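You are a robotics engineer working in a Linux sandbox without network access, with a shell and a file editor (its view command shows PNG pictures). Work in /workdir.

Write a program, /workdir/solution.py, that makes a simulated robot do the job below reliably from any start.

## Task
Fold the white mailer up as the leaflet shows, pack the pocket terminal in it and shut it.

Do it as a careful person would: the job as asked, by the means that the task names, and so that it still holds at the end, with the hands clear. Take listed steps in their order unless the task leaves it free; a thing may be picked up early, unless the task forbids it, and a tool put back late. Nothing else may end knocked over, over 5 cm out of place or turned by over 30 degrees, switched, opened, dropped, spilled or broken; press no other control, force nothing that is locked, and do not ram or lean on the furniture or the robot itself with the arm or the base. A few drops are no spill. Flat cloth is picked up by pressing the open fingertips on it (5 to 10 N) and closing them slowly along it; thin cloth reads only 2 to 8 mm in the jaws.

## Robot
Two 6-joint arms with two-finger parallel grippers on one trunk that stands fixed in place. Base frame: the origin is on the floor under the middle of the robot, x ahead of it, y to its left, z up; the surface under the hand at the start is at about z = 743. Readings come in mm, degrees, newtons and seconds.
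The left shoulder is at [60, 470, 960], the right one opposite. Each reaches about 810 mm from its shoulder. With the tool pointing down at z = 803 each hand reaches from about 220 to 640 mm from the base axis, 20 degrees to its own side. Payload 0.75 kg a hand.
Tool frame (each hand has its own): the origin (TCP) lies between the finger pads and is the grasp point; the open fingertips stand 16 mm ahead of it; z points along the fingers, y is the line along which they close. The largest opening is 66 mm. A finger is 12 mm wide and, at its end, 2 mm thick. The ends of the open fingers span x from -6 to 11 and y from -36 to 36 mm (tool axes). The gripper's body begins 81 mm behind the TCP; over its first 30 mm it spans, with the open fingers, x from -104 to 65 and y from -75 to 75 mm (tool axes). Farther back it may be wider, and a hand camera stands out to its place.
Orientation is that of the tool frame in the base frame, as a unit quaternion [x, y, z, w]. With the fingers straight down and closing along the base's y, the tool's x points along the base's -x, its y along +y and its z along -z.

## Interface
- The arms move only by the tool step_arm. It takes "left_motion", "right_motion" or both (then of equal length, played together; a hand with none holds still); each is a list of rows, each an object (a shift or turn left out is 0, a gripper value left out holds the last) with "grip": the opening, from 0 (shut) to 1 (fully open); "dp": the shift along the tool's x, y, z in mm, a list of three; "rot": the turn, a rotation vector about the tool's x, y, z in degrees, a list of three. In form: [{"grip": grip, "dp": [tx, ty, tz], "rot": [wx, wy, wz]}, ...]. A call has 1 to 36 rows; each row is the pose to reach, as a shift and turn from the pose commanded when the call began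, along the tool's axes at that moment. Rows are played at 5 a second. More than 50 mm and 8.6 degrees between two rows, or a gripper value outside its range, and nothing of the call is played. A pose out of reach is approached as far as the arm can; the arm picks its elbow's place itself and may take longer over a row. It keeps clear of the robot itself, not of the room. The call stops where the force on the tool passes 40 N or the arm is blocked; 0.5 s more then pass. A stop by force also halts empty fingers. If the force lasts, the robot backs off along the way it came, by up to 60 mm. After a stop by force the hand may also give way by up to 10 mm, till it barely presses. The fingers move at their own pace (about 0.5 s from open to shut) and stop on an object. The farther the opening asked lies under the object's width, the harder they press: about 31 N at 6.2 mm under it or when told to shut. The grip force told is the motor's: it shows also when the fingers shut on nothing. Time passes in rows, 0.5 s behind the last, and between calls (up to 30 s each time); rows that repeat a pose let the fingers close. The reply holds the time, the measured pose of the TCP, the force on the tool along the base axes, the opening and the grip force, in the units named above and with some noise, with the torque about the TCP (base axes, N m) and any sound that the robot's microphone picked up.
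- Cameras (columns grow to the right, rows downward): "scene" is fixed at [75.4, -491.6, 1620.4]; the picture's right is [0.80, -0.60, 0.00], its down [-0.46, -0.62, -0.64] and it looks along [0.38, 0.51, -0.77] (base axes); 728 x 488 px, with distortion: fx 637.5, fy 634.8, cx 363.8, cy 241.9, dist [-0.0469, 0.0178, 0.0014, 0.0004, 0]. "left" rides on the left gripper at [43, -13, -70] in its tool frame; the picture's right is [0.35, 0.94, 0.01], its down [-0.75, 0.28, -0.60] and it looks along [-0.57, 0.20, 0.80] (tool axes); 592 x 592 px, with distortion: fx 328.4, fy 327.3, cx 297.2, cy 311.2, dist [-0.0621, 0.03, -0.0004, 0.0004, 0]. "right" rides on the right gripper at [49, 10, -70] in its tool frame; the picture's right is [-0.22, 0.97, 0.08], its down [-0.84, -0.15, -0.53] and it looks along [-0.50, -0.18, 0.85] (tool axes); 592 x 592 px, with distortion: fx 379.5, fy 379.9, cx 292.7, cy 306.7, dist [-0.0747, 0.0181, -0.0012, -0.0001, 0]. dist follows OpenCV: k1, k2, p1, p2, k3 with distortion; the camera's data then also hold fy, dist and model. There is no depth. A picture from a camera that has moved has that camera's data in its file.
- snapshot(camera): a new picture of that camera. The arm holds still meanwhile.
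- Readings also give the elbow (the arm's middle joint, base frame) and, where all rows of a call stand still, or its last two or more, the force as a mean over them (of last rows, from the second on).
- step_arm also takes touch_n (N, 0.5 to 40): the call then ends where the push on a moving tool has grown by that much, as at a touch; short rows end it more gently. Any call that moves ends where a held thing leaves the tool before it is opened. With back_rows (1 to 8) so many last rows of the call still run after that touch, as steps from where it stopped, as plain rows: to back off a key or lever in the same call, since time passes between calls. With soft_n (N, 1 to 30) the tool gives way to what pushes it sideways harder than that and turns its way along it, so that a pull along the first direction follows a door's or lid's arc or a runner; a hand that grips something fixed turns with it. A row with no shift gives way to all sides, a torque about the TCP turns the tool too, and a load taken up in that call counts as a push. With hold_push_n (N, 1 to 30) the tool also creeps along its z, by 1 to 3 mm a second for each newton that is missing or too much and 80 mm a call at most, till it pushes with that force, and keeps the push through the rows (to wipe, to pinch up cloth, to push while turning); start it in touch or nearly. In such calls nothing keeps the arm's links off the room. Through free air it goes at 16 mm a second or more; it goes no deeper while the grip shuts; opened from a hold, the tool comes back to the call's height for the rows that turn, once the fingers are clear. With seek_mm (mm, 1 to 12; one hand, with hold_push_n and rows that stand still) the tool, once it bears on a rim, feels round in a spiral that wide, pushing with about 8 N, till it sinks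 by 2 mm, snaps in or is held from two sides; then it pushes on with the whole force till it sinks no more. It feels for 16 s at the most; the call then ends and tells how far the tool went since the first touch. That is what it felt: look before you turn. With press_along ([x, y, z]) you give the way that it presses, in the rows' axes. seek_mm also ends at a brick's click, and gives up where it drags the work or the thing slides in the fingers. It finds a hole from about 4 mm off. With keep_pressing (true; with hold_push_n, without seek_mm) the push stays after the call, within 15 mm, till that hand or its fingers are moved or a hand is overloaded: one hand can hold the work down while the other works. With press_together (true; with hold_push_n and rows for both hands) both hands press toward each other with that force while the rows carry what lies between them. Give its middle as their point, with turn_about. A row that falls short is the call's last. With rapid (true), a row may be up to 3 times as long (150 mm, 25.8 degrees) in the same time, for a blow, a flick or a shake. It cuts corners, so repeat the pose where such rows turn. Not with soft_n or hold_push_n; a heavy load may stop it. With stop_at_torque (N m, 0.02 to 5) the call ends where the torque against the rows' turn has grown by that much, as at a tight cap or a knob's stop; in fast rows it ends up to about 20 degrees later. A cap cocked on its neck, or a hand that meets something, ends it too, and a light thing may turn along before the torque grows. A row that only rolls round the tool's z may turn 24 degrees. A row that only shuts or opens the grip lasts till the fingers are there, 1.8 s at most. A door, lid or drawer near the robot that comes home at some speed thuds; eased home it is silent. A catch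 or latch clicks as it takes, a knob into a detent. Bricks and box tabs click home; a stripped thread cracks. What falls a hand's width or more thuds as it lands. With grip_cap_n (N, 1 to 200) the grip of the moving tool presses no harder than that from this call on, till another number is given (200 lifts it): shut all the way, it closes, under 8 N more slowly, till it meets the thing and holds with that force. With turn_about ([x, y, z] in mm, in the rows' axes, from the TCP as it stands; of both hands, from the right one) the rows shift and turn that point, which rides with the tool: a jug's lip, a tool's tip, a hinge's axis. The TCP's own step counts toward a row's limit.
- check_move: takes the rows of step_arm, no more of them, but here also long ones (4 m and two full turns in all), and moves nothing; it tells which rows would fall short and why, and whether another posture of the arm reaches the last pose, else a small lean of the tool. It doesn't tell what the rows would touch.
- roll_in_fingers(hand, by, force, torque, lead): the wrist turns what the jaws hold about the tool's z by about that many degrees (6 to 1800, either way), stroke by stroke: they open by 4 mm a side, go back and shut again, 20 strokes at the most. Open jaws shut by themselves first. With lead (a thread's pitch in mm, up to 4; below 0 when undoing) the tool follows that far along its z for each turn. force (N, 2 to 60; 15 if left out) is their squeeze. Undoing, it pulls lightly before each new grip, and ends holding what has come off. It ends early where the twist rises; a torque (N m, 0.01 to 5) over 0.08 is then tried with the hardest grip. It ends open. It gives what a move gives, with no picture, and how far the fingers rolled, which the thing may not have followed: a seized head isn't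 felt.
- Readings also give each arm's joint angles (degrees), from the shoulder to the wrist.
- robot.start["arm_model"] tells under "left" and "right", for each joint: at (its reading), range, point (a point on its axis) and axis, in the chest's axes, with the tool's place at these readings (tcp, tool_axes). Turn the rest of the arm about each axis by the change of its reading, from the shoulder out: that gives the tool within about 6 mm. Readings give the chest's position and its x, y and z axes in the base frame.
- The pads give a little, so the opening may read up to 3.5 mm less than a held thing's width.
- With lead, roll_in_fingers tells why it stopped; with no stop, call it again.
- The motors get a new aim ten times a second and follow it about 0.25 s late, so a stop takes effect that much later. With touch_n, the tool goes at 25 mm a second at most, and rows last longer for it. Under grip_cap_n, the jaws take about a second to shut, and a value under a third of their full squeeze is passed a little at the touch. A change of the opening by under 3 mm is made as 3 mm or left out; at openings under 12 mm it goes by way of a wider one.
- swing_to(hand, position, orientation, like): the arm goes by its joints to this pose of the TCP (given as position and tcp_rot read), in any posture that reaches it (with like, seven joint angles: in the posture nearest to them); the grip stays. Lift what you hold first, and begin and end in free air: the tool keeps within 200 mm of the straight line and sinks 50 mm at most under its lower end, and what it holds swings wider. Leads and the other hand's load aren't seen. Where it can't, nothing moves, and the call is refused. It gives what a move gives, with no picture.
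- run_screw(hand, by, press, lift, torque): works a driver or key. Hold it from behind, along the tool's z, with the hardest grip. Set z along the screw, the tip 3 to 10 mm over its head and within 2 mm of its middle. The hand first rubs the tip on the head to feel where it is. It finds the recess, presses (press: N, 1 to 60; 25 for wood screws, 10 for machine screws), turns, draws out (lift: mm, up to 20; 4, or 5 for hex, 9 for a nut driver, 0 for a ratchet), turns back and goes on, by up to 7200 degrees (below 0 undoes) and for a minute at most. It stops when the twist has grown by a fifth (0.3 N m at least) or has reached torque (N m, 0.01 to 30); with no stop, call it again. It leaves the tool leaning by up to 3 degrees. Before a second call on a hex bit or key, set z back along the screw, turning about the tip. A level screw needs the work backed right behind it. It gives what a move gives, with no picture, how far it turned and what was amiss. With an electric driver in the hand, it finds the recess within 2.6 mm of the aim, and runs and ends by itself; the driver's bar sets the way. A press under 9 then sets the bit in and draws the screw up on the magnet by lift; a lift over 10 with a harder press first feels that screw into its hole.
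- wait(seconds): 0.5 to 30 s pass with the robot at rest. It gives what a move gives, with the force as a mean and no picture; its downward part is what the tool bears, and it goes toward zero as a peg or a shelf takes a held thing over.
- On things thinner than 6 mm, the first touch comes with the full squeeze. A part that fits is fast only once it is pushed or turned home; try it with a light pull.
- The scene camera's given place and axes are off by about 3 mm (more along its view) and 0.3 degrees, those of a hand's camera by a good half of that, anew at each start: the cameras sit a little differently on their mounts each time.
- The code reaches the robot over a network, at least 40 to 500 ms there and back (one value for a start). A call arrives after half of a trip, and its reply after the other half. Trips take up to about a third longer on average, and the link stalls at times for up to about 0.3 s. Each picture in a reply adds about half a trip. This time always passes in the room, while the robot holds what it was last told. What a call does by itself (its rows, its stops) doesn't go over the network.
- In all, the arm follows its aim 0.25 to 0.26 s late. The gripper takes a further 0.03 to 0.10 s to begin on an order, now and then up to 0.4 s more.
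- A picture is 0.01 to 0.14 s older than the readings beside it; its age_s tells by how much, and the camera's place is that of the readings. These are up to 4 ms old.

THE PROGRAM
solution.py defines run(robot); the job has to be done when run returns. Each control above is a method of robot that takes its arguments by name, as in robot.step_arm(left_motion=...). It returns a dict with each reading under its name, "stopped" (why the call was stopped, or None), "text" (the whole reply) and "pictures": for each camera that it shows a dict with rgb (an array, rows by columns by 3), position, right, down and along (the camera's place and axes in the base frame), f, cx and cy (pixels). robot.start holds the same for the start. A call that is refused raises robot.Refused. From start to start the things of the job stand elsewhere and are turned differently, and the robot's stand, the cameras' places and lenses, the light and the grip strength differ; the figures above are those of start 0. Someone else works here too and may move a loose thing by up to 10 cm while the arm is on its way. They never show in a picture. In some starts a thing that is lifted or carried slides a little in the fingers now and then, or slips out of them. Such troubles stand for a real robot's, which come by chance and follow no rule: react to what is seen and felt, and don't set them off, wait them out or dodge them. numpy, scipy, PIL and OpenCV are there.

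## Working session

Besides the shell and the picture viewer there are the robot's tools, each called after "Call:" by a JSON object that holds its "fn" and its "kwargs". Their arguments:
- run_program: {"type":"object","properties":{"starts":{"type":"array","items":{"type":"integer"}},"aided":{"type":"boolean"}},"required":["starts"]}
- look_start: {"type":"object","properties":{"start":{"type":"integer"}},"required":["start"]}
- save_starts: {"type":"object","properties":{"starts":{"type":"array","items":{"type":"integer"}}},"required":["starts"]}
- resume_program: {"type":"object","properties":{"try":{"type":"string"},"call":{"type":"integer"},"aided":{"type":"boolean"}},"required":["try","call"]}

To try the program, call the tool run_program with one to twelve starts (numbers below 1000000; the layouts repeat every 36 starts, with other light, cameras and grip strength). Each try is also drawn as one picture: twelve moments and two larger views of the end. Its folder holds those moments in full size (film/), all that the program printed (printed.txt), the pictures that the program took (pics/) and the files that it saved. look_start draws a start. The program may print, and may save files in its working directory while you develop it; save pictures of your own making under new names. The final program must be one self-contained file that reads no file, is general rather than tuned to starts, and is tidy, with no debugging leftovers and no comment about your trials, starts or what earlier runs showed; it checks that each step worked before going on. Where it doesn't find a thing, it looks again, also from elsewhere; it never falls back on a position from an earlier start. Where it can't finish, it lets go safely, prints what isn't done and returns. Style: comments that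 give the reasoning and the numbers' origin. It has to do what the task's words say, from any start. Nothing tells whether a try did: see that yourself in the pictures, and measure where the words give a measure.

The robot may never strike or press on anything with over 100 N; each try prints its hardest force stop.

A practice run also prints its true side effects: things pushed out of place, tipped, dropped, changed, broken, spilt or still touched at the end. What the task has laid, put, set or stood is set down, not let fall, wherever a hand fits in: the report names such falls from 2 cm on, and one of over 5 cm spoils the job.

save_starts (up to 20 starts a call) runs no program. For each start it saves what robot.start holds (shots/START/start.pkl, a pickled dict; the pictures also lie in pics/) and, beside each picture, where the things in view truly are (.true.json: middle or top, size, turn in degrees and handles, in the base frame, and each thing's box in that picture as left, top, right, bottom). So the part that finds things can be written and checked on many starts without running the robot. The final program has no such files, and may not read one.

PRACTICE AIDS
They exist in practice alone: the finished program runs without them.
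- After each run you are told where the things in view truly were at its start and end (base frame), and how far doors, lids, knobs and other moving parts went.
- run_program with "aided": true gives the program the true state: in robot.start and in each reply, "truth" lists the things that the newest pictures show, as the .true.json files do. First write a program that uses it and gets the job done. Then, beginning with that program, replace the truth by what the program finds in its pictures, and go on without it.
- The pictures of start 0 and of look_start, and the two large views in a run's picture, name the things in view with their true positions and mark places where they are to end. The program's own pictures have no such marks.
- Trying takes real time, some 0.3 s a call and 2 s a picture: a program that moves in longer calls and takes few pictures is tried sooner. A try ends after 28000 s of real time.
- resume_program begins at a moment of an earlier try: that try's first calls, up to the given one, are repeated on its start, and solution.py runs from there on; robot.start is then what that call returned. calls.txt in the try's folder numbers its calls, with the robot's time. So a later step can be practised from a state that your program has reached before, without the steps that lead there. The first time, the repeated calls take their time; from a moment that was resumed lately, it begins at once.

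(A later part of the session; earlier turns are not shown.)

```bash
cd /workdir && cat src/a_base.py
```

```text
"""Fold the white mailer as its leaflet shows, pack the pocket terminal and shut the lid.

Units are mm, degrees and newtons. Most places are given in the mailer's frame: the origin is on
the table under the middle of its floor, x runs to the right along it, y towards the lid, z up.
"""
from collections import namedtuple
from functools import cached_property, partial
from itertools import product
from operator import itemgetter

import cv2
import numpy as np
from scipy.ndimage import map_coordinates
from scipy.optimize import least_squares
from scipy.spatial.distance import cdist
from scipy.spatial.transform import Rotation

LEFT, RIGHT = -1, 1  # a hand, and the sign of the mailer's x on that hand's side
FRONT, BACK = -1, 1  # a long wall, and the sign of the mailer's y there
SIDES = (LEFT, RIGHT)


class Setback(Exception):
    """A step went wrong in a way that a new look and a new attempt may mend."""


# ---------------------------------------------------------------------------------- geometry

def vec(*values):
    return np.array(values, float)


def unit(v):
    return np.asarray(v, float) / np.linalg.norm(v)


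def cos(angle):
    return np.cos(np.radians(angle))


def sin(angle):
    return np.sin(np.radians(angle))


def atan2(y, x):
    return np.degrees(np.arctan2(y, x))


def acos(x):
    return np.degrees(np.arccos(np.clip(x, -1, 1)))


def wrap(angle):
    return (angle + 180) % 360 - 180


def rot(x=0., y=0., z=0.):
    """The rotation matrix of a rotation vector."""
    return cv2.Rodrigues(np.radians(vec(x, y, z)))[0]


def rotvec(matrix):
    return np.degrees(Rotation.from_matrix(matrix[:3, :3]).as_rotvec())


def pose(turn=np.eye(3), place=(0, 0, 0)):
    frame = np.eye(4)
    frame[:3, :3], frame[:3, 3] = turn, place
    return frame


def shift(*place):
    return pose(place=place)


def planar(x, y, yaw, z=0.):
    return pose(rot(z=yaw), (x, y, z))


def place_of(frame):
    """The x, y and yaw of a level pose; planar() is its inverse."""
    return vec(frame[0, 3], frame[1, 3], atan2(frame[1, 0], frame[0, 0]))


def nudge(six):
    """The pose of a rotation vector and a shift; difference() is its inverse."""
    return pose(rot(*six[:3]), six[3:])


def difference(a, b):
    step = inverse(a) @ b
    return np.r_[rotvec(step), step[:3, 3]]


def inverse(frame):
    return pose(frame[:3, :3].T, -frame[:3, :3].T @ frame[:3, 3])


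def apply(frame, points):
    return np.asarray(points, float) @ frame[:3, :3].T + frame[:3, 3]


def lean(angle, towards=0.):
    """The direction from fingertips to wrist of a hand that leans towards an azimuth."""
    return vec(sin(angle) * cos(towards), sin(angle) * sin(towards), cos(angle))


# -------------------------------------------------------------------------------------- arms

# A place for a hand: the pose of the point midway between its fingertips (base frame), the
# opening in mm, the force that it is to exert, and the least number of rows to get there.
Aim = namedtuple('Aim', 'pose opening force rows')

OPEN = 66.
TIP = shift(3, 0, 16)  # from the TCP to the middle of the fingertips
# The outermost points of an open hand, in the tool frame: fingertips, knuckles, the fingers'
# rail, the camera, the mount opposite to it, and the wrist.
HULL = np.array([point for box in (((3,), (-35, 35), (16,)),
                                   ((-28, 28), (-64, 0, 64), (-46,)),
                                   ((-21, 21), (-79, 0, 79), (-71, -98)),
                                   ((65,), (-20, 20), (-68, -95)),
                                   ((-112, -75), (-23, 23), (-95, -140)),
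                                   ((-32, 32), (-36, 36), (-180, -225)))
                 for point in product(*box)], float)
PLATFORM_FRONT, PLATFORM_TOP = 175., 833.  # the robot's own slab, which overhangs the table


def moved(aim, x=0., y=0., z=0., **changes):
    """The same aim without force, shifted along the base axes."""
    return aim._replace(**{'pose': shift(x, y, z) @ aim.pose, 'force': np.zeros(3), 'rows': 1,
                           **changes})


class Arm:
    """One arm's kinematics, the errors of its readings, and the give of its joints."""

    # Link lengths, as they follow from arm_model.
    ELBOW, FOREARM, HAND = vec(59.55, 0, 300), 300., 199.75
    LOWEST, HIGHEST = vec(-175, -104, 14, -175, -105, -175), vec(175, 70, 178, 175, 126, 175)
    PARKED = vec(0, -12, 108)  # waist, shoulder and elbow that hold the hand high at its own side
    # A joint comes to rest short of its order by DEADBAND degrees, sags by SAG degrees for each
    # N m of the arm's own weight, and gives SOFTNESS degrees for each N m from outside.
    DEADBAND = vec(.3, .68, .5, .2, .2, .35)
    SAG = vec(0, .14, .14, .1, .1, 0)
    SOFTNESS = vec(.55, .19, .25, .8, .5, 1.3)
    # Likely sizes of what the readings miss: the six joints' zeros, their bending for each N m,
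    # and the turn and shift of the camera on its mount.
    ERROR_SIZE = vec(1, 1, 1, 3, 3, 3, .001, .1, .1, .3, .3, .001, .2, .2, .2, 1.5, 1.5, 1.5)

    def __init__(self, side, start):
        self.name = 'left' if side == LEFT else 'right'
        self.shoulder = vec(60, -470 * side, 960)
        self.signs = vec(side, 1, 1, side, 1, side)  # the left arm's readings are mirrored
        self.error = np.zeros(18)
        self.read(start)
        self.forget_orders()

    def read(self, reply):
        def reading(key):
            return np.array(reply[f'{self.name}_{key}'], float)
        tool = pose(Rotation.from_quat(reading('tcp_rot')).as_matrix(), reading('position'))
        self.q = self.solve(tool, np.delete(reading('joint angles'), 2) * self.signs)
        self.force = reading('contact_force')
        self.width, self.squeeze = float(reading('width')), float(reading('grasp_force'))

    def forget_orders(self, opening=OPEN):
        """At the start and after a stop, the robot takes the measured pose as the ordered one."""
        self.order, self.planned = self.tool(self.q), self.q
        self.sense = np.zeros(6)  # which way each joint last moved
        self.aim = Aim(self.tip(), opening, np.zeros(3), 1)

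    def chain(self, q):
        """The TCP's pose, and a point and the direction of each joint's axis."""
        waist = rot(z=q[0])
        fore = waist @ rot(y=q[1] + q[2])
        rolled = fore @ rot(z=q[3])
        hand = rolled @ rot(y=q[4]) @ rot(z=q[5])
        elbow = self.shoulder + waist @ rot(y=q[1]) @ self.ELBOW
        wrist = elbow + fore[:, 2] * self.FOREARM
        return (pose(hand, wrist + hand[:, 2] * self.HAND),
                np.array([self.shoulder, self.shoulder, elbow, wrist, wrist, wrist]),
                np.array([waist[:, 2], waist[:, 1], waist[:, 1], fore[:, 2], rolled[:, 1],
                          hand[:, 2]]))

    def tool(self, q):
        return self.chain(q)[0]

    def solve(self, tool, near=None):
        """The joint angles for a TCP pose; of the wrist's two postures, the one nearer `near`."""
        x, y, z = tool[:3, 3] - tool[:3, 2] * self.HAND - self.shoulder
        span, upper = np.linalg.norm([x, y, z]), np.linalg.norm(self.ELBOW)
        crank = atan2(self.ELBOW[0], self.ELBOW[2])
        waist = atan2(y, x)
        lift = (atan2(np.hypot(x, y), z) - crank
                - acos((upper ** 2 + span ** 2 - self.FOREARM ** 2) / (2 * upper * span)))
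        elbow = 180 + crank - acos((upper ** 2 + self.FOREARM ** 2 - span ** 2)
                                   / (2 * upper * self.FOREARM))
        m = (rot(z=waist) @ rot(y=lift + elbow)).T @ tool[:3, :3]
        q = vec(waist, lift, elbow, atan2(m[1, 2], m[0, 2]), acos(m[2, 2]),
                atan2(m[2, 1], -m[2, 0]))
        if near is None:
            return q
        return near + min(wrap(q - near), wrap(self.flipped(q) - near), key=np.linalg.norm)

    @staticmethod
    def flipped(q):
        return wrap(q * [1, 1, 1, 1, -1, 1] + [0, 0, 0, 180, 0, 180])

    def weight(self, q):
        """The torques (N m) of the upper arm, the forearm and the hand, about 0.8 kg each."""
        tool, points, axes = self.chain(q)
        torque = np.zeros(6)
        for joints, mass, middle in ((2, .8, points[1] * .3 + points[2] * .7),
                                     (3, .75, points[2] * .4 + points[3] * .6),
                                     (6, .8, apply(tool, (0, 0, -130)))):
            arm = middle - points[:joints]
            torque[:joints] -= (axes[:joints, 0] * arm[:, 1] - axes[:joints, 1] * arm[:, 0]) * mass
        return torque * 9.81e-3

    def true_tool(self, q, error=None):
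        error = self.error if error is None else error
        return self.tool(q + error[:6] + error[6:12] * self.weight(q))

    def tip(self):
        return self.true_tool(self.q) @ TIP

    def joints(self, tip, near=None):
        """What the joints have to read for the fingertips to be truly at this pose."""
        q = self.solve(tip @ inverse(TIP), near)
        return q - self.error[:6] - self.error[6:12] * self.weight(q)

    def allows(self, q, margin=1.):
        """Whether the joints are within their ranges and the hand is clear of the platform."""
        x, _, z = self.hull(q).T
        return bool(np.all(q > self.LOWEST + margin) and np.all(q < self.HIGHEST - margin)
                    and np.maximum(x - PLATFORM_FRONT, z - PLATFORM_TOP).min() > 2 * margin)

    def hull(self, q):
        return apply(self.tool(q + self.error[:6]), HULL)

    def levers(self, q):
        """For each joint, the torque (N m) that a newton at the fingertips makes, by base axis."""
        tool, points, axes = self.chain(q)
        return np.cross(axes, (tool @ TIP)[:3, 3] - points) / 1000

    def can_slide(self, q, way):
        """Whether fingertips slide this way on the table, or the soft arm digs them in instead."""
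        levers = self.levers(q)
        stuck = np.linalg.solve(levers.T @ np.diag(self.SOFTNESS) @ levers, way)
        return np.linalg.norm(stuck[:2]) > -1.5 * stuck[2]  # their friction coefficient is about 1

    def order_for(self, aim, q):
        """The pose to order so that the soft joints end at q and exert the aim's force."""
        self.sense = np.clip(self.sense + (q - self.planned) / .12, -1, 1)
        self.planned = q
        return self.tool(q + self.DEADBAND * self.sense - self.SAG * self.weight(q)
                         + self.SOFTNESS * (self.levers(q) @ aim.force))

    def route(self, last, q, aims):
        """Straight pieces from one aim through others, in rows of at most 40 mm and 8 degrees."""
        rows = []
        for aim in aims:
            step = difference(last.pose, aim.pose)
            count = int(np.ceil(max(aim.rows, np.linalg.norm(step[:3]) / 8,
                                    np.linalg.norm(step[3:]) / 40)))
            for share in np.arange(1, count + 1) / count:
                row = Aim(last.pose @ nudge(step * share), aim.opening,
                          last.force + (aim.force - last.force) * share, 1)
                q = self.joints(row.pose, q)
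                rows.append((row, q))
            last = aim
        return rows

    def posture(self, aims, margin=3.):
        """The joint angles at the first aim from which all the others are in reach, or None."""
        upright = self.joints(aims[0].pose)
        for q in (upright, self.joints(aims[0].pose, self.flipped(upright))):
            if all(self.allows(row, margin) for _, row in self.route(aims[0], q, aims)):
                return q
        return None


class Stand:
    """What carries the scene camera: an arm without joints."""

    ERROR_SIZE = vec(.3, .3, .3, 3, 3, 5)
    name, q = 'scene', None

    def __init__(self):
        self.error = np.zeros(6)

    @staticmethod
    def true_tool(*_):
        return np.eye(4)

    tool = true_tool


class Rig:
    """The robot's controls, in terms of aims."""

    def __init__(self, robot):
        self.robot = robot
        self.arms = {side: Arm(side, robot.start) for side in SIDES}
        self.stand = Stand()
        self.heard = ''

    def call(self, control, **arguments):
        try:
            reply = getattr(self.robot, control)(**arguments)
        except self.robot.Refused as refusal:
            raise Setback(f'{control} was refused: {refusal}')
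        if 'left_position' in reply:
            self.heard = reply['text']
            for arm in self.arms.values():
                arm.read(reply)
        return reply

    def turn_joints(self, arm, q):
        aim = Aim(arm.true_tool(q) @ TIP, arm.aim.opening, np.zeros(3), 1)
        order = arm.order_for(aim, q)
        reply = self.call('swing_to', hand=arm.name, position=order[:3, 3].tolist(),
                          orientation=Rotation.from_matrix(order[:3, :3]).as_quat().tolist(),
                          like=np.insert(q * arm.signs, 2, 0).tolist())
        arm.order, arm.aim = order, aim
        self.heed_stop(reply, arm)

    def park(self, arm):
        if abs(arm.planned[:3] - arm.PARKED).max() > 1:
            self.turn_joints(arm, np.r_[arm.PARKED, arm.planned[3:]])

    def move(self, arm, aims):
        """Play a hand's aims one after the other."""
        route = arm.route(arm.aim, arm.planned, aims)
        if not all(arm.allows(q) for _, q in route):
            raise Setback(f'a place is out of the {arm.name} arm\'s reach')
        rows, last = [], arm.order
        for aim, q in route:
            # The allowances for friction and force lengthen a row, so split any that passes the
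            # robot's limit of 50 mm and 8.6 degrees.
            step = difference(last, arm.order_for(aim, q))
            count = 1 + int(max(np.linalg.norm(step[:3]) / 8.5, np.linalg.norm(step[3:]) / 49))
            rows += [(last @ nudge(step * (k + 1) / count), aim) for k in range(count)]
            last = rows[-1][0]
        for first in range(0, len(rows), 36):
            part = rows[first:first + 36]
            steps = [(difference(arm.order, order), aim) for order, aim in part]
            arm.order, arm.aim = part[-1]
            self.heed_stop(self.call('step_arm', **{arm.name + '_motion': [
                {'rot': step[:3].tolist(), 'dp': step[3:].tolist(), 'grip': float(aim.opening / OPEN)}
                for step, aim in steps]}), arm)

    @staticmethod
    def heed_stop(reply, arm):
        if reply['stopped'] or 'out of reach' in reply['text']:
            arm.forget_orders(arm.aim.opening)
            raise Setback(f'the {arm.name} arm was stopped: {reply["stopped"] or "out of reach"}')

    def picture(self, arm):
        """A new view from a hand's camera, or from the one on the stand."""
        return View(self.call('snapshot', camera=arm.name)['pictures'][arm.name], arm)
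```

```bash
cd /workdir && cat src/b_mailer.py src/d_room.py
```

```text
# -------------------------------------------------------------------------------- the mailer

CARD = 1.6  # the board's thickness

# A panel of the blank: its parent, and its convex outline, of which the first edge is the crease.
Panel = namedtuple('Panel', 'parent outline')


def cut_blank():
    """The blank's panels, parents first; the sizes are measured on pictures of it."""
    def across(*half):
        return np.array([(-half[0][0], half[0][1]), *half, *[(-x, y) for x, y in half[:0:-1]]])

    panels = {'floor': Panel(None, across((95.8, -56), (95.8, 56))),
              ('wall', FRONT): Panel('floor', across((93.4, -56), (93.4, -107.5))),
              ('wall', BACK): Panel('floor', across((93.4, 56), (93.4, 108.1))),
              'lid': Panel(('wall', BACK), across((87.6, 108.1), (87.6, 217.7))),
              'flap': Panel('lid', across((83.5, 217.7), (83.5, 243), (81.8, 251.4), (77, 258.5),
                                          (70, 263.3), (61.5, 265)))}
    ear = [(93.4, 106.5), (93.4, 58), (142, 58), (145.4, 62), (145.4, 91), (122, 104.5)]
    for side in SIDES:
        for name, parent, outline in (
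                ('outer', 'floor', [(95.8, 57), (95.8, -57), (147.8, -57), (147.8, 57)]),
                ('top', ('outer', side), [(147.8, 54), (147.8, -54), (152.6, -54), (152.6, 54)]),
                ('inner', ('top', side), [(152.6, 54), (152.6, -54), (203.5, -51), (203.5, 51)]),
                ('wing', 'lid', [(87.6, 213.4), (87.6, 110.5), (100, 113.5), (112, 124),
                                 (123, 139), (132, 156), (132, 197.3)])):
            panels[name, side] = Panel(parent, np.array(outline) * [side, 1])
        for end in (FRONT, BACK):
            panels['ear', side, end] = Panel(('wall', end), np.array(ear) * [side, end])
    return panels


PANELS = cut_blank()
NAMES = list(PANELS)


def borders(outline):
    """For each edge (a, b, c) such that a x + b y + c is the distance outside of it."""
    along = np.roll(outline, -1, 0) - outline
    normal = along[:, ::-1] * [1, -1] / np.linalg.norm(along, axis=1)[:, None]
    normal *= np.sign(normal[0] @ (outline[0] - outline.mean(0)))
    return np.c_[normal, -(normal * outline).sum(1)]


BORDERS = [borders(panel.outline) for panel in PANELS.values()]


def outside(index, points):
    """How far points of the flat blank lie outside of one panel; below 0 is inside."""
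    return (points[..., :2] @ BORDERS[index][:, :2].T + BORDERS[index][:, 2]).max(-1)


def off_blank(points):
    return np.min([outside(index, points) for index in range(len(NAMES))], axis=0)


def grid(xs, ys, z=0.):
    x, y = np.meshgrid(xs, ys)
    return np.stack([x, y, np.full(x.shape, float(z))], -1)


def sample_edges(spacing=5):
    """Points on all cut edges and creases: place, outward normal, panel, and if it is a crease."""
    rows = []
    for index, panel in enumerate(PANELS.values()):
        children = [k for k, other in enumerate(PANELS.values()) if other.parent == NAMES[index]]
        for edge, (a, b) in enumerate(zip(panel.outline, np.roll(panel.outline, -1, 0))):
            count = max(1, round(np.linalg.norm(b - a) / spacing))
            for point in a + np.outer((np.arange(count) + .5) / count, b - a):
                thumb_notch = abs(point[0]) < 11 and point[1] < -100
                tab = abs(point[0]) > 203 and abs(abs(point[1]) - 30) < 11
                if not (thumb_notch or tab or any(outside(k, point) < .1 for k in children)):
                    rows.append([*point, CARD / 2, *BORDERS[index][edge, :2], 0, index, edge == 0])
    rows = np.array(rows)
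    return rows[:, :3], rows[:, 3:6], rows[:, 6].astype(int), rows[:, 7] > 0


def sample_faces(spacing=14):
    """Points spread over the panels, and the panel of each."""
    points = grid(np.arange(-196, 197, spacing), np.arange(-100, 262, spacing), CARD).reshape(-1, 3)
    depth = np.array([outside(index, points) for index in range(len(NAMES))])
    inside = depth.min(0) < -2
    return points[inside], depth.argmin(0)[inside]


EDGE, EDGE_NORMAL, EDGE_PANEL, EDGE_IS_CREASE = sample_edges()
FACE, FACE_PANEL = sample_faces()
RIM = off_blank(EDGE + 5 * EDGE_NORMAL) > 3  # the flat blank's edges that have table beside them


class Mailer:
    """Where the mailer lies, and how far each crease is folded."""

    def __init__(self, place, table):
        self.place = vec(*place)  # x, y and yaw in the base frame
        self.table = table
        self.fold = dict.fromkeys(NAMES[1:], 0.)

    @property
    def frame(self):
        return planar(*self.place, self.table)

    def panel_frames(self, fold=None):
        """For each panel, the map from the flat blank to its folded place in the mailer's frame."""
        fold, frames = {**self.fold, **(fold or {})}, {'floor': np.eye(4)}
        for index, name in enumerate(NAMES[1:], 1):
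            a, b, _ = BORDERS[index][0]
            turn, pivot = rot(-b * fold[name], a * fold[name]), vec(*PANELS[name].outline[0], CARD / 2)
            frames[name] = frames[PANELS[name].parent] @ pose(turn, pivot - turn @ pivot)
        return np.array(list(frames.values()))


def folded(frames, points, panels):
    return np.einsum('nij,nj->ni', frames[panels, :3, :3], points) + frames[panels, :3, 3]


def placed(places, points, z=0.):
    """The mailer's points in the base frame, for each of many places (x, y, yaw) at once."""
    x, y, yaw = np.atleast_2d(places).T[..., None]
    return np.stack(np.broadcast_arrays(x + cos(yaw) * points[..., 0] - sin(yaw) * points[..., 1],
                                        y + sin(yaw) * points[..., 0] + cos(yaw) * points[..., 1],
                                        z + points[..., 2]), -1)


def unhidden(frames, points, eye):
    """Which points no panel hides from the eye; all is in the mailer's frame."""
    seen = np.ones(len(points), bool)
    for index, frame in enumerate(frames):
        back = inverse(frame)
        near, far = apply(back, eye) - [0, 0, CARD / 2], apply(back, points) - [0, 0, CARD / 2]
        behind = far[:, 2] * np.sign(near[2]) < -1
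        crossing = near + (far[behind] - near) * (near[2] / (near[2] - far[behind, 2]))[:, None]
        seen[behind] &= outside(index, crossing) > 0
    return seen


# ------------------------------------------------------------------------- room on the table

# Both hands reach all sides of the mailer only near the robot's middle line. The left hand does
# the work behind the back wall, so the mailer lies a little to the left and turns its back that way.
WORK_Y, WORK_YAW = 55., -88.


class Room:
    """A map of how far each place on the table is from anything that has to stay untouched."""

    CELL = 4.
    CELLS = grid(np.arange(100, 900, CELL), np.arange(-700, 700, CELL))

    def __init__(self, views, mailer, terminal):
        free = np.any([view.bare(self.CELLS + [0, 0, mailer.table]) for view in views], axis=0)
        free |= off_blank(apply(inverse(mailer.frame), self.CELLS)) < 8
        free |= off_terminal(terminal, self.CELLS) < 25  # with the table that it hides
        free = cv2.medianBlur(free.astype(np.uint8), 3)
        self.distance = self.CELL * (cv2.distanceTransform(free, cv2.DIST_L2, 5)
                                     - cv2.distanceTransform(1 - free, cv2.DIST_L2, 5))

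    def clearance(self, points):
        return lookup(self.distance, (points - self.CELLS[0, 0]) / self.CELL, -99.)

    def work_place(self):
        """The place on the work line that is far enough from the platform and the table's edge."""
        ears = grid((-155, 155), (-76,)).reshape(-1, 3)  # a finger presses on the table there
        places = np.array([(x, WORK_Y, WORK_YAW) for x in range(362, 388, 5)])
        return places[np.minimum(self.clearance(placed(places, ears)).min(1), 10).argmax()]

    def parking_places(self, terminal, mailer, work):
        """Places where the terminal is out of the way, the best first; none if it already is."""
        places = np.array([terminal, *product(range(260, 641, 15), range(-480, 601, 15),
                                              range(0, 180, 30))])
        jaws = placed(places, grid((-20, 20), (-45, 45)).reshape(-1, 3))
        body = placed(places, grid(np.linspace(-70, 70, 7), (-29, 0, 29)).reshape(-1, 3))
        x, y, _ = np.moveaxis(apply(inverse(planar(*work)), body), -1, 0)
        # Leaning hands sweep low to 340 mm beside the floor's middle, but not right of the lid.
        off_work = np.maximum(abs(x) - 340, np.minimum(x - 190, y - 100))
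        off_mailer = off_blank(apply(inverse(mailer.frame), body))
        margin = np.hstack([self.clearance(jaws), self.clearance(body), off_work,
                            off_mailer - 10]).min(1)
        if margin[0] > 0:
            return []
        merit = np.minimum(margin, 25) - .03 * np.linalg.norm(places[:, :2] - terminal[:2], axis=1)
        if margin.max() <= 0:
            raise Setback('there is no room for the terminal')
        return [places[k] for k in np.argsort(-merit) if margin[k] > 0]


# One fingertip pushes the flat blank at `point` of its rim, where `inward` is the rim's normal;
# `path` holds the places that the blank passes, in the frame of the place where it began.
Push = namedtuple('Push', 'point inward path')


def list_pushes(step=12., steps=12):
    """Pushes on the straight parts of the rim, square to it and 20 degrees to either side.

    Friction is spread evenly under the blank. So the middle of its area moves along the force, and
    it turns by the force's moment over the squared radius of gyration.
    """
    middle = FACE.mean(0) * [1, 1, 0]
    gyration = FACE[:, :2].var(0).sum()
    contacts = ((145.4, -76, 180), (203.5, 0, 180), (145.4, 76, 180), (132, 177, 180),
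                (110, 205.3, -110), (182, 52.3, -93), (182, -52.3, 93), (55, -107.5, 90))
    pushes = []
    for (x, y, normal), side, slant in product(contacts, SIDES, (-20, 0, 20)):
        point, inward = vec(x * side, y, 0), vec(cos(normal) * side, sin(normal), 0)
        force = rot(z=slant) @ inward
        spin = np.cross(point - middle, force) / gyration
        scale = step / np.linalg.norm(force + np.cross(spin, point - middle))
        motion = shift(*middle + force * scale) @ pose(rot(*np.degrees(spin * scale))) @ shift(*-middle)
        pushes.append(Push(point, inward, np.array(
            [place_of(np.linalg.matrix_power(motion, k)) for k in range(steps + 1)])))
    return pushes


PUSHES = list_pushes()
FOOTPRINT = EDGE[RIM][::4]


def off_line(places):
    """How far (mm) places of the flat blank are from those at which the folding can begin."""
    x, y, yaw = np.moveaxis(places, -1, 0)
    return np.linalg.norm(np.maximum([260 - x, abs(y - WORK_Y) - 10,
                                      2.5 * (abs(wrap(yaw - WORK_YAW)) - 2)], 0), axis=0)


def plan_push(room, place, terminal, shoulders, failed):
    """The first of up to four pushes that bring the blank to its line: side, push and places."""
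    def leeway(points):
        return np.minimum(room.clearance(points), off_terminal(terminal, points)).min(-1)

    def blank_leeway(places):  # its front may overhang the table's edge, but not its floor
        rim, middle = placed(places, FOOTPRINT), placed(places, np.zeros((1, 3)))
        return np.minimum.reduce([room.clearance(np.maximum(rim, middle - (0, 999, 0))).min(1),
                                  room.clearance(middle[:, 0]) - 65,
                                  off_terminal(terminal, rim).min(1)])

    least = min(blank_leeway(place)[0] - 1, 12)
    places, firsts, best = place[None], [None], (off_line(place), None)
    for count in range(4):
        options = []
        for push in PUSHES:
            if count == 0 and any(push is other for other in failed):
                continue
            paths = placed(places, push.path)
            paths[..., 2] += places[:, 2:]
            flat = paths.reshape(-1, 3)
            # Under the fingertip as it lands, the wrist, and the two ends of the fingers' rail.
            hand = placed(flat, push.point + np.outer((-10, 10, -60, 105), push.inward))
            reach = np.linalg.norm(hand[:, 1, None, :2] - shoulders[:, :2], axis=-1)
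            reach = reach.reshape(len(places), -1, 2)
            sides = reach[:, 3].argmin(-1)
            fine = ((blank_leeway(flat) >= least) & (leeway(hand[:, :1]) > 15)
                    & (hand[:, 2:, 0].min(1) > PLATFORM_FRONT + 30)).reshape(len(places), -1)
            fine = np.logical_and.accumulate(fine & (reach[range(len(places)), :, sides] < 580), 1)
            misses = off_line(paths)
            options += [(misses[k, n], paths[k, n],
                         firsts[k] or (SIDES[sides[k]], push, paths[k, 1:n + 1]))
                        for k, n in zip(*np.nonzero(fine)) if n]
        # Keep the best one of each kind of outcome, so that detours stay in the race.
        kinds = {}
        for option in sorted(options, key=lambda option: option[0]):
            kinds.setdefault(tuple(np.rint(option[1] / (20, 20, 8))), option)
        if not kinds:
            break
        misses, places, firsts = zip(*list(kinds.values())[:120])
        places = np.array(places)
        if misses[0] + 5 * count < best[0]:
            best = misses[0] + 5 * count, firsts[0]
    if best[1] is None:
        raise Setback('no push brings the blank nearer to the middle')
    return best[1]
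```

```bash
cd /workdir && cat src/e_hand.py
```

```text
# --------------------------------------------------------------------------- what a hand does

WALL_Y, WALL_HEIGHT = 56., 53.  # the long walls' creases, and the lid's crease above the table
EAR_X, WING_X, LID_DEPTH = 93.4, 87.6, 109.6  # the creases of the ears, the wings and the flap
UP, OUT, IN = vec(0, 0, 1), vec(1, 0, 0), vec(-1, 0, 0)
TO_FRONT, TO_BACK = vec(0, -1, 0), vec(0, 1, 0)


def crease_force(angle, lever, rest=0.):
    """The push that holds a long crease: 3.5 N mm a degree, and it keeps 55 % of its deepest fold."""
    return 3.5 * np.clip(angle - rest, 0, .45 * angle + 5) / lever


def wall_axes(end, angle):
    """The directions up along a long wall, and square to it towards the inside."""
    return vec(0, end * cos(angle), sin(angle)), vec(0, -end * sin(angle), cos(angle))


class Hand:
    """One hand's moves, in the mailer's frame as the right hand makes them; the left mirrors them.

    Each move begins with a swing to a place beside the mailer and, unless it holds something, ends
    at one. The leans keep the gripper's body off the standing panels and the table.
    """

    def __init__(self, side, job):
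        self.side, self.job = side, job
        self.rig, self.arm, self.mailer = job.rig, job.rig.arms[side], job.mailer

    def aim(self, at, wrist, camera, opening=OPEN, finger=None, force=(0, 0, 0), rows=1):
        """`wrist` and `camera` are the directions in which these stand from the fingertips.

        With `finger`, `at` is meant for the pad of the finger that stands in that direction.
        """
        mirror = vec(self.side, 1, 1)
        z, camera = -unit(wrist) * mirror, camera * mirror
        x = unit(camera - (camera @ z) * z)
        y, at = np.cross(z, x), vec(*at) * mirror
        if finger is not None:
            at -= y * np.sign(y @ (finger * mirror)) * opening / 2
        frame = self.mailer.frame
        return Aim(frame @ pose(np.array([x, y, z]).T, at), opening,
                   frame[:3, :3] @ (force * mirror), rows)

    def poke(self, at, tilt, towards, roll, force=(0, 0, 0), rows=2):
        """An aim for shut fingers; the camera is underneath, then rolled about the fingers."""
        wrist = lean(tilt, towards)
        return self.aim(at, wrist, rot(*wrist * roll) @ lean(tilt + 90, towards), 0, None, force, rows)

    def beside(self, aim, x=0., y=0., z=0., **changes):
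        return moved(aim, *self.mailer.frame[:3, :3] @ vec(x * self.side, y, z), **changes)

    def with_mailer_at(self, place, aim):
        """The aim as it would be if the mailer lay at another place."""
        motion = planar(*place, self.mailer.table) @ inverse(self.mailer.frame)
        return aim._replace(pose=motion @ aim.pose, force=motion[:3, :3] @ aim.force)

    def move(self, *aims):
        self.rig.move(self.arm, aims)

    def swing(self, *aims):
        """Go by the joints to the first aim, in a posture that also serves for the others."""
        arm = self.arm
        q = arm.posture(aims)
        if q is None:
            raise Setback(f'a place is out of the {arm.name} arm\'s reach')
        gaps = [self.job.headroom(arm.hull(row)) for row in np.linspace(arm.planned, q, 12)]
        if min(gaps) < min(gaps[0], gaps[-1], 40) - 10:  # the hand would dip: turn it aloft
            self.rig.park(arm)
            self.rig.turn_joints(arm, np.r_[arm.PARKED, q[3:]])
        self.rig.turn_joints(arm, q)

    def perform(self, *parts, pause=0.):
        """Swing to the first aim and play the rest, resting between the parts."""
        self.swing(*[aim for part in parts for aim in part])
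        jaws_ready = abs(parts[0][0].opening - self.arm.aim.opening) < 25
        self.move(parts[0][0]._replace(rows=0 if jaws_ready else 3), *parts[0][1:])
        for part in parts[1:]:
            self.rig.call('wait', seconds=pause)
            self.move(*part)

    def view(self, target, wrist=lean(20), camera=OUT, distance=210.):
        """A picture of a point of the table (base frame), from as near as the arm reaches."""
        aim = self.with_mailer_at((*target[:2], WORK_YAW), self.aim((0, 0, 0), wrist, camera))
        # The clear part of the picture is centred 24 degrees off the fingers, away from the camera.
        aim = aim._replace(pose=aim.pose @ shift(.44 * distance - 5, 0, -distance))
        for _ in range(15):
            if self.arm.posture([aim], margin=8) is None:
                aim = moved(aim, *40 * unit((350, -300 * self.side) - aim.pose[:2, 3]))
        if abs(difference(self.arm.aim.pose, aim.pose)).max() > 8:
            self.swing(aim)
        if self.arm.aim.opening < OPEN:
            self.move(aim._replace(rows=3))
        return self.rig.picture(self.arm)

    def withdraw(self):
        """Let go and back out along the fingers, then upwards, as far as the arm can."""
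        here = moved(self.arm.aim, rows=3)
        if self.job.headroom(self.arm.hull(self.arm.q)) > 40:
            return
        ajar = here._replace(opening=min(OPEN, max(self.arm.width + 8, 24)))
        back = ajar._replace(pose=shift(0, 0, 15) @ here.pose @ shift(0, 0, -60))
        for aim in (ajar, back, self.beside(back, 50, 0, 50), self.beside(back, 120, 0, 90)):
            try:
                self.move(aim)
            except Setback as setback:
                print(f'while the {self.arm.name} hand withdrew, {setback}')

    # ---- moving and holding the mailer

    def push(self, push, places):
        """Slide the flat blank through the places, with shut fingertips on the table at its rim."""
        point, inward = push.point * (self.side, 1, 1), push.inward * (self.side, 1, 1)
        for tilt, camera in product((0, 12, 22, 32), (-inward, inward)):  # the fingertips trail
            def at(gap, z, force=0., rows=1):
                return self.aim(point - (gap + 5) * inward + (z + 5 * sin(tilt)) * UP,
                                cos(tilt) * UP + sin(tilt) * inward, camera, 0, None, -force * UP, rows)

            sliding = [self.with_mailer_at(place, at(0, 0, 3)) for place in places]
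            route = [at(9, 110), at(9, 15, rows=4), at(9, 0, 3, 3), *sliding,
                     *[self.with_mailer_at(places[-1], aim)
                       for aim in (at(6, 0, rows=2), at(10, 15), at(10, 110))]]
            if self.arm.posture(route) is not None and self.arm.can_slide(
                    self.arm.joints(route[2].pose), (sliding[0].pose - at(0, 0).pose)[:3, 3]):
                return self.perform(route)
        raise Setback(f'the {self.arm.name} arm has no posture for the push')

    def hold_down(self, x, y, force, opening, wrist):
        """Press lightly first, then add what the reading lacks: the joints' friction adds up to 8 N."""
        press = self.aim((x, y, 4.5), wrist, wrist - UP, opening, force=-10 * UP, rows=3)
        self.perform([self.beside(press, max(0, 170 - x), 0, 110), moved(press, z=60),
                      moved(press, z=12), moved(press, rows=2), press])
        self.move(press._replace(force=-np.clip(10 + force - self.arm.force[2], 10, force) * UP))

    def hold_floor(self):
        """Press on the floor hard enough that the other hand's 16 N on an ear don't shift it."""
        self.hold_down(30, max(0, 272 - self.mailer.place[0]), 22, 30, lean(20))

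    def hold_behind_front_wall(self):
        """Press nearly in line with the push on the front wall, so that it can't turn the mailer."""
        self.hold_down(16, 28, 18, 20, lean(31, -10))

    def hold_side_flap(self, force):
        """Press on the flat inner wall; the spread fingers keep the mailer from turning."""
        self.hold_down(162, 0, force, OPEN, lean(25))

    def lift_off(self):
        here = self.arm.aim
        out = 190 - abs(apply(inverse(self.mailer.frame), here.pose[:3, 3])[0])
        self.move(moved(here, z=10, rows=2), moved(here, z=65), self.beside(here, out, 0, 110))

    def at_front_wall(self, angle, up, opening, rows=1):
        return self.aim(vec(42, -WALL_Y, 1) + up * wall_axes(FRONT, angle)[0], lean(35), IN, opening,
                        rows=rows)

    def grip_front_wall(self):
        """Take the front wall from above, which also stands it upright."""
        at, angle = self.at_front_wall, min(self.mailer.fold['wall', FRONT], 90)
        wide = 30 + (90 - angle) / 2
        over = moved(at(angle, 36, wide), z=36)
        self.perform([self.beside(over, 140, 0, 60), over, at(angle, 28, wide, 3),
                      at((angle + 90) / 2, 26, 22), at(90, 26, 12), at(90, 26, 0, 3)])

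    def release_front_wall(self):
        at = self.at_front_wall
        self.move(at(90, 26, 12), at(90, 26, 20), at(88, 26, 36, 2), at(88, 70, 36),
                  self.beside(at(88, 70, OPEN), 140, 0, 70))

    def carry_mailer(self, place):
        """Bring the gripped mailer to a place, just clear of the table."""
        here, there = self.arm.aim, self.with_mailer_at(place, self.arm.aim)
        step = abs(difference(self.mailer.frame, planar(*place, self.mailer.table)))
        if step[2] > 4 or step.max() > 9:
            self.move(moved(here, z=5), moved(there, z=5, rows=6), moved(there, rows=2))
            self.mailer.place = vec(*place)

    # ---- the long walls and their ears

    def lift_ear(self, end):
        """Bend a flat ear up by its edge: pushed with 16 N, the edge sticks to the pad."""
        def at(x, z, force=(0, 0, 0), rows=1):
            return self.aim((x, 76 * end, z), lean(6), TO_FRONT, finger=OUT, force=force, rows=rows)

        edge = EAR_X + 52
        self.perform([at(190, 120), at(edge + 7, 15), at(edge + 7, 0, (0, 0, -4), 3),
                      at(edge, 0, (-16, 0, -4), 3), at(edge, 0, (-16, 0, 4), 5),
                      *[at(EAR_X + 52 * cos(a), 52 * sin(a), (-13 * cos(a), 0, -6.5 * sin(a)))
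                        for a in (35, 65)], at(140, 70, rows=2), at(190, 110)])

    def at_wall(self, end, angle, x, slope, sweep, opening=OPEN, up=38., rows=2):
        """The lower pad under a wall; the hand slopes out of the wall's plane and sweeps in it."""
        along, inward = wall_axes(end, angle)
        wrist = cos(slope) * (cos(sweep) * OUT + sin(sweep) * along) + sin(slope) * inward
        force = crease_force(angle, up) * (inward + IN / 2) if opening else -4 * UP
        return self.aim(vec(x, WALL_Y * end, 1) + up * along, wrist,
                        (sin(sweep) * OUT - cos(sweep) * along) * end, opening, -inward, force, rows)

    def raise_wall(self, end, holder, place):
        """Slide a finger under the lifted ear, lever the wall up, pinch it and fold it over."""
        at = partial(self.at_wall, end)
        levering = {BACK: ((15, 85, 34, 4), (30, 82, 28, 10), (45, 80, 18, 18), (60, 80, 0, 29)),
                    FRONT: ((15, 85, 38, 3), (30, 80, 35, 10), (45, 78, 28, 20), (60, 78, 17, 32),
                            (76, 78, 0, 45))}[end]
        angle, *grip = levering[-1]
        route = [moved(at(0, 190, 40, 0, up=24), z=80), moved(at(0, 158, 40, 0, up=24), z=15),
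                 moved(at(0, 155, 40, 0, up=24), z=2.5, rows=3),
                 moved(at(0, 125, 40, 0, up=28), z=3, rows=3),
                 at(5, 108, 40, 0, up=32), at(6, 92, 38, 0, up=35), *[at(*row) for row in levering],
                 *[at(angle, *grip, opening, rows=1) for opening in (55, 44, 33, 22, 12)],
                 at(angle, *grip, 0, rows=3)]
        # Beyond 116 degrees the pinching finger would meet the floor.
        folding = [at(116, *grip, 0, rows=10), at(max(angle, 66), *grip, 0, rows=6)]
        self.swing(*route, *folding)
        self.move(*route[1:])
        holder.lift_off()
        self.move(*folding)
        self.carry_mailer(place)
        ajar = moved(self.arm.aim, opening=50, rows=3)
        self.move(ajar, self.beside(ajar, 85, 0, 20), self.beside(ajar, 130, 0, 80, opening=OPEN))

    def crease_wall(self, end, deepest):
        """Push a raised wall far over from outside, let the crease set, and let it come back."""
        rest = max(self.mailer.fold['wall', end], 40)
        # By the wall's angle: the fingertips' x and height on the wall, and the hand's lean, azimuth
        # and roll. The platform bounds these at the front, the arm's reach at the back.
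        table = np.array({FRONT: ((55, 40, 55, 37, 5, -85), (65, 40, 46, 38, 5, -75),
                                  (90, 40, 44, 45, 3, -35), (125, 40, 43, 42, 0, 0)),
                          BACK: ((45, 118, 54, 65, 27, -30), (70, 85, 68, 62, 36, -30),
                                 (90, 70, 73, 59, 41, -30), (125, 70, 66, 50, 45, -30),
                                 (160, 70, 64, 40, 50, -30))}[end])

        def at(angle, gap=0.):
            along, inward = wall_axes(end, angle)
            x, up, *posture = (np.interp(angle, table[:, 0], column) for column in table.T[1:])
            return self.poke(vec(x, WALL_Y * end, 0) + up * along - (3 + gap) * inward, *posture,
                             crease_force(angle, up, rest) * inward * (gap == 0))

        before, after = at(min(rest, 75), 15), at(80, 16)
        self.perform([self.beside(before, 120, 0, 70), self.beside(before, 80, 0, 20), before,
                      *map(at, np.linspace(rest, deepest, 9)[1:])],
                     [at(130), at(115), at(100), at(88, 5), after, self.beside(after, 90, 0, 20),
                      self.beside(after, 150, 0, 80, opening=OPEN)], pause=3)

    def fold_ear(self, end, deepest):
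        """Sweep an ear inwards round its crease, with shut fingertips 36 mm from it."""
        tilt, towards, roll = {BACK: (55, -25, 90), FRONT: (52, 15, -120)}[end]

        def at(a):
            return self.poke((EAR_X + 36 * cos(a) + 4 * sin(a),
                              end * (WALL_Y + 3 - 36 * sin(a) + 4 * cos(a)), 30), tilt, towards, roll)

        first = np.clip(self.mailer.fold['ear', self.side, end], -45, 0) - 25
        self.perform([self.beside(at(first), 100, 0, 80), self.beside(at(first), 45, 0, 5),
                      *map(at, np.linspace(first, deepest, 9))],
                     [at(120), at(90), at(65), self.beside(at(65), 50, 0, 10),
                      self.beside(at(65), 110, 0, 80)], pause=8)

    def right_back_wall(self):
        """Nudge the back wall past upright and ease it back; its crease's friction then holds it."""
        def at(x, y, z, rows=1):
            return self.aim((x, y, z), lean(55), IN, finger=TO_BACK, rows=rows)

        self.perform([at(190, 105, 150), at(150, 105, 125), at(80, 105, 105, 2), at(80, 48, 105, 6),
                      at(80, 72, 105, 10), at(80, 90, 105), at(190, 90, 150)])

    # ---- the side walls

    def raise_side(self, holder):
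        """The holder tips the mailer by its front wall, so that fingers get under the side flap."""
        def at(x, z, rows=2):
            return self.aim((x, -8, z), lean(50), TO_FRONT, 0, rows=rows)

        route = [at(250, 110), at(224, 22), at(184, 22, 3), at(168, 48), at(140, 70), at(110, 82),
                 at(85, 85), at(145, 72, 8), at(220, 120)]
        level = holder.arm.aim._replace(rows=4)
        pivot = self.mailer.frame @ shift(-95.8 * self.side, 0, 0)
        self.swing(*route)
        self.move(route[1])
        holder.move(level._replace(
            pose=pivot @ pose(rot(y=-10 * self.side)) @ inverse(pivot) @ level.pose))
        self.move(*route[2:4])
        holder.move(level)
        self.move(*route[4:])

    def roll_side(self):
        """Roll the inner wall over the ears and rock it till its tabs click; True if they did.

        The inner finger sweeps the wall round its top crease while the outer one backs it up.
        """
        def at(x, z, tilt, opening, rows=1, force=(0, 0, 0)):
            return self.aim((x, -8, z), lean(tilt) + .1 * TO_FRONT, TO_BACK, opening, IN, force, rows)

        def sweep(a):
            x, tilt = 91 - 38 * cos(a), np.interp(a, (-10, 20, 45, 75), (22, 20, 12, 2))
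            span = 96 - x + np.interp(a, (-50, -25, -5), (14, 10, 0))
            return at(x, 53.5 - 38 * sin(a), tilt, span / cos(tilt), force=-3 * UP * (a > -20))

        def pinch(tilt, opening=0., rows=5):
            return at(EAR_X - 17.5 * sin(tilt) - opening / 2, 16, tilt, opening, rows)

        self.perform([at(215, 120, 8, 24), at(210, 45, 8, 24, 2), at(185, 45, 8, 24, 2),
                      at(155, 68, 10, 24, 2), at(110, 86, 15, 24, 3), at(85, 90, 22, 24, 2),
                      *map(sweep, range(-50, 76, 10))])
        clicked = 'click' in self.rig.heard
        for tilt in (3, 12, -16, 12, -20):
            if not clicked:
                self.move(pinch(tilt))
                clicked = 'click' in self.rig.heard
        self.move(pinch(0), pinch(0, 30, 3), at(64, 100, 6, OPEN), at(170, 130, 6, OPEN))
        return clicked

    # ---- the lid

    @staticmethod
    def lid_point(angle, x, up, inward):
        along, normal = wall_axes(BACK, 90 + angle)
        return vec(x, WALL_Y, WALL_HEIGHT) + up * along + inward * normal

    def at_lid(self, angle, tilt, x, up, inward, opening, rows=1):
        """The jaws astride the lid's plane, with the front pad `inward` of it."""
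        along, normal = wall_axes(BACK, 90 + angle)
        return self.aim(self.lid_point(angle, x, up, inward), cos(tilt) * along + sin(tilt) * OUT, IN,
                        opening, normal, rows=rows)

    def bend_lid_back(self, deepest):
        def at(angle, rows, force=0.):
            return self.aim(self.lid_point(angle, 60, 60, 3), lean(45, -25), IN, 0, None,
                            -force * wall_axes(BACK, 90 + angle)[1], rows)

        self.perform([self.beside(at(25, 1), 130, 0, 50), at(25, 1), at(0, 2, 1),
                      *[at(deepest * share / 3, 2, 2) for share in (1, 2, 3)], at(deepest * .4, 10),
                      at(10, 1), self.beside(at(10, 1), 130, 0, 60, opening=OPEN)])

    def pinch_lid(self, upright):
        def at(angle, x, up, opening, rows=1):
            return self.at_lid(angle, 62, x, up, opening / 2, opening, rows)

        angle = self.mailer.fold['lid'] + self.mailer.fold['wall', BACK] - 90
        self.perform([at(angle, 190, 90, 40), at(angle, 150, 70, 40), at(angle, 68, 42, 40, 3),
                      at(angle, 68, 42, 20), *[at(a, 68, 42, 0, 3)
                                               for a in np.linspace(angle, upright, 3)]])

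    def release_lid(self, upright):
        at = partial(self.at_lid, upright, 62)
        self.move(at(68, 42, 22, 44, 3), at(160, 80, 22, 44), at(200, 110, 22, 44))

    def fold_flap(self, upright, deepest):
        """Sweep the tuck flap round its crease, with the outside of the front finger."""
        at = partial(self.at_lid, upright, 30)

        def sweep(a, rows=1):
            return at(30, LID_DEPTH + 36 * cos(a), 36 * sin(a), 44, rows)

        self.perform([at(150, 210, -16, 44), at(90, 200, -16, 44), at(30, 146, -16, 44, 2),
                      *map(sweep, np.linspace(0, deepest, 9)), sweep(90, 2), sweep(70, 2),
                      sweep(45, 2), at(120, 190, 20, 44, 2), at(190, 180, 20, 44)])

    def fold_wing(self, upright):
        """Sweep a wing round its crease and pinch it flat on the lid, which the hand then holds."""
        at = partial(self.at_lid, upright, 60)
        self.perform([at(200, 110, -16, 44), at(WING_X + 33, 55, -16, 44, 2),
                      *[at(WING_X + 33 * cos(a), 55, 33 * sin(a), 44) for a in range(0, 151, 15)],
                      at(57, 55, 12, 18), at(57, 55, CARD, 0, 4)])

    def release_wing(self, upright):
        at = partial(self.at_lid, upright, 60)
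        self.move(at(57, 55, 14, 18), at(57, 55, 30, 34, 2), at(60, 55, 42, 48, 2),
                  at(65, 55, 56, OPEN, 2), at(120, 75, 56, OPEN, 3), at(220, 140, 56, OPEN))

    def crease_lid(self):
        """Press the lid nearly shut from behind, so that it comes to rest half open."""
        def at(angle, force=0.):
            return self.aim(self.lid_point(angle, 25, 85, -3), lean(40, 35), UP, 0, None,
                            force * wall_axes(BACK, 90 + angle)[1])

        behind = at(min(self.mailer.fold['lid'], 0) - 15)
        self.perform([self.beside(behind, 160, 0, 60), behind, *[at(a, 1.3) for a in range(-5, 86, 10)],
                      *map(at, range(75, 20, -10)), self.beside(at(25), 160, 0, 60, opening=OPEN)])

    def behind_back_wall(self, gap, rows=2):
        return self.aim((35, WALL_Y + gap, 44), lean(52, 36), UP, 0, rows=rows)

    def back_up(self):
        """Stand the fingertips behind the back wall, since the mailer slides under 2 N."""
        at = self.behind_back_wall
        self.perform([self.beside(at(24), 170, 0, 100), self.beside(at(24), 60, 0, 10), at(19),
                      at(4, 3)])

    def leave_back(self):
        self.move(self.behind_back_wall(19),
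                  self.beside(self.behind_back_wall(24), 170, 0, 100, opening=OPEN))

    def tuck_in(self):
        """Take the lid's front crease between the open fingers and steer the flap behind the wall.

        The rear finger bears on the lid and the front one bends the flap in. Once the flap is in,
        the front finger passes outside of the front wall, so that the rear one can press the lid home.
        """
        def at(y, z, opening, back=0., down=0., rows=2):
            return self.aim((5, y, z), lean(15), IN, opening, TO_FRONT, (0, back, -down), rows)

        self.perform([self.beside(at(-54, 180, 50), 170), at(-54, 161, 50), at(-54, 121, 50),
                      at(-50, 95, 48, 2, 2, 3), at(-47, 83, 52, 3.5, 3), at(-47, 76, 55, 4, 3.5),
                      at(-50, 69, 60, 4, 4), at(-55, 63, OPEN, 2, 4), at(-66, 61, OPEN, 0, 4),
                      at(-70, 55, OPEN, 0, 6, 4), at(-70, 57, OPEN, rows=3), at(-70, 80, OPEN, rows=4),
                      at(-100, 80, OPEN), at(-100, 56, OPEN, rows=4), at(-100, 55, OPEN, 0, 10, 3),
                      at(-100, 56, OPEN, rows=3), at(-100, 72, OPEN, rows=4),
                      self.beside(at(-60, 170, OPEN), 170)])

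    # ---- the terminal

    def at_terminal(self, place, style, z, opening, rows=1, back=0.):
        """The jaws across the terminal's width; a style is which way round, its pitch and its roll."""
        way, pitch, roll = style
        turn = rot(z=way) @ rot(180 + roll) @ rot(y=pitch)
        return Aim(planar(*place, self.mailer.table + z) @ pose(turn) @ shift(0, 0, -back), opening,
                   np.zeros(3), rows)
```

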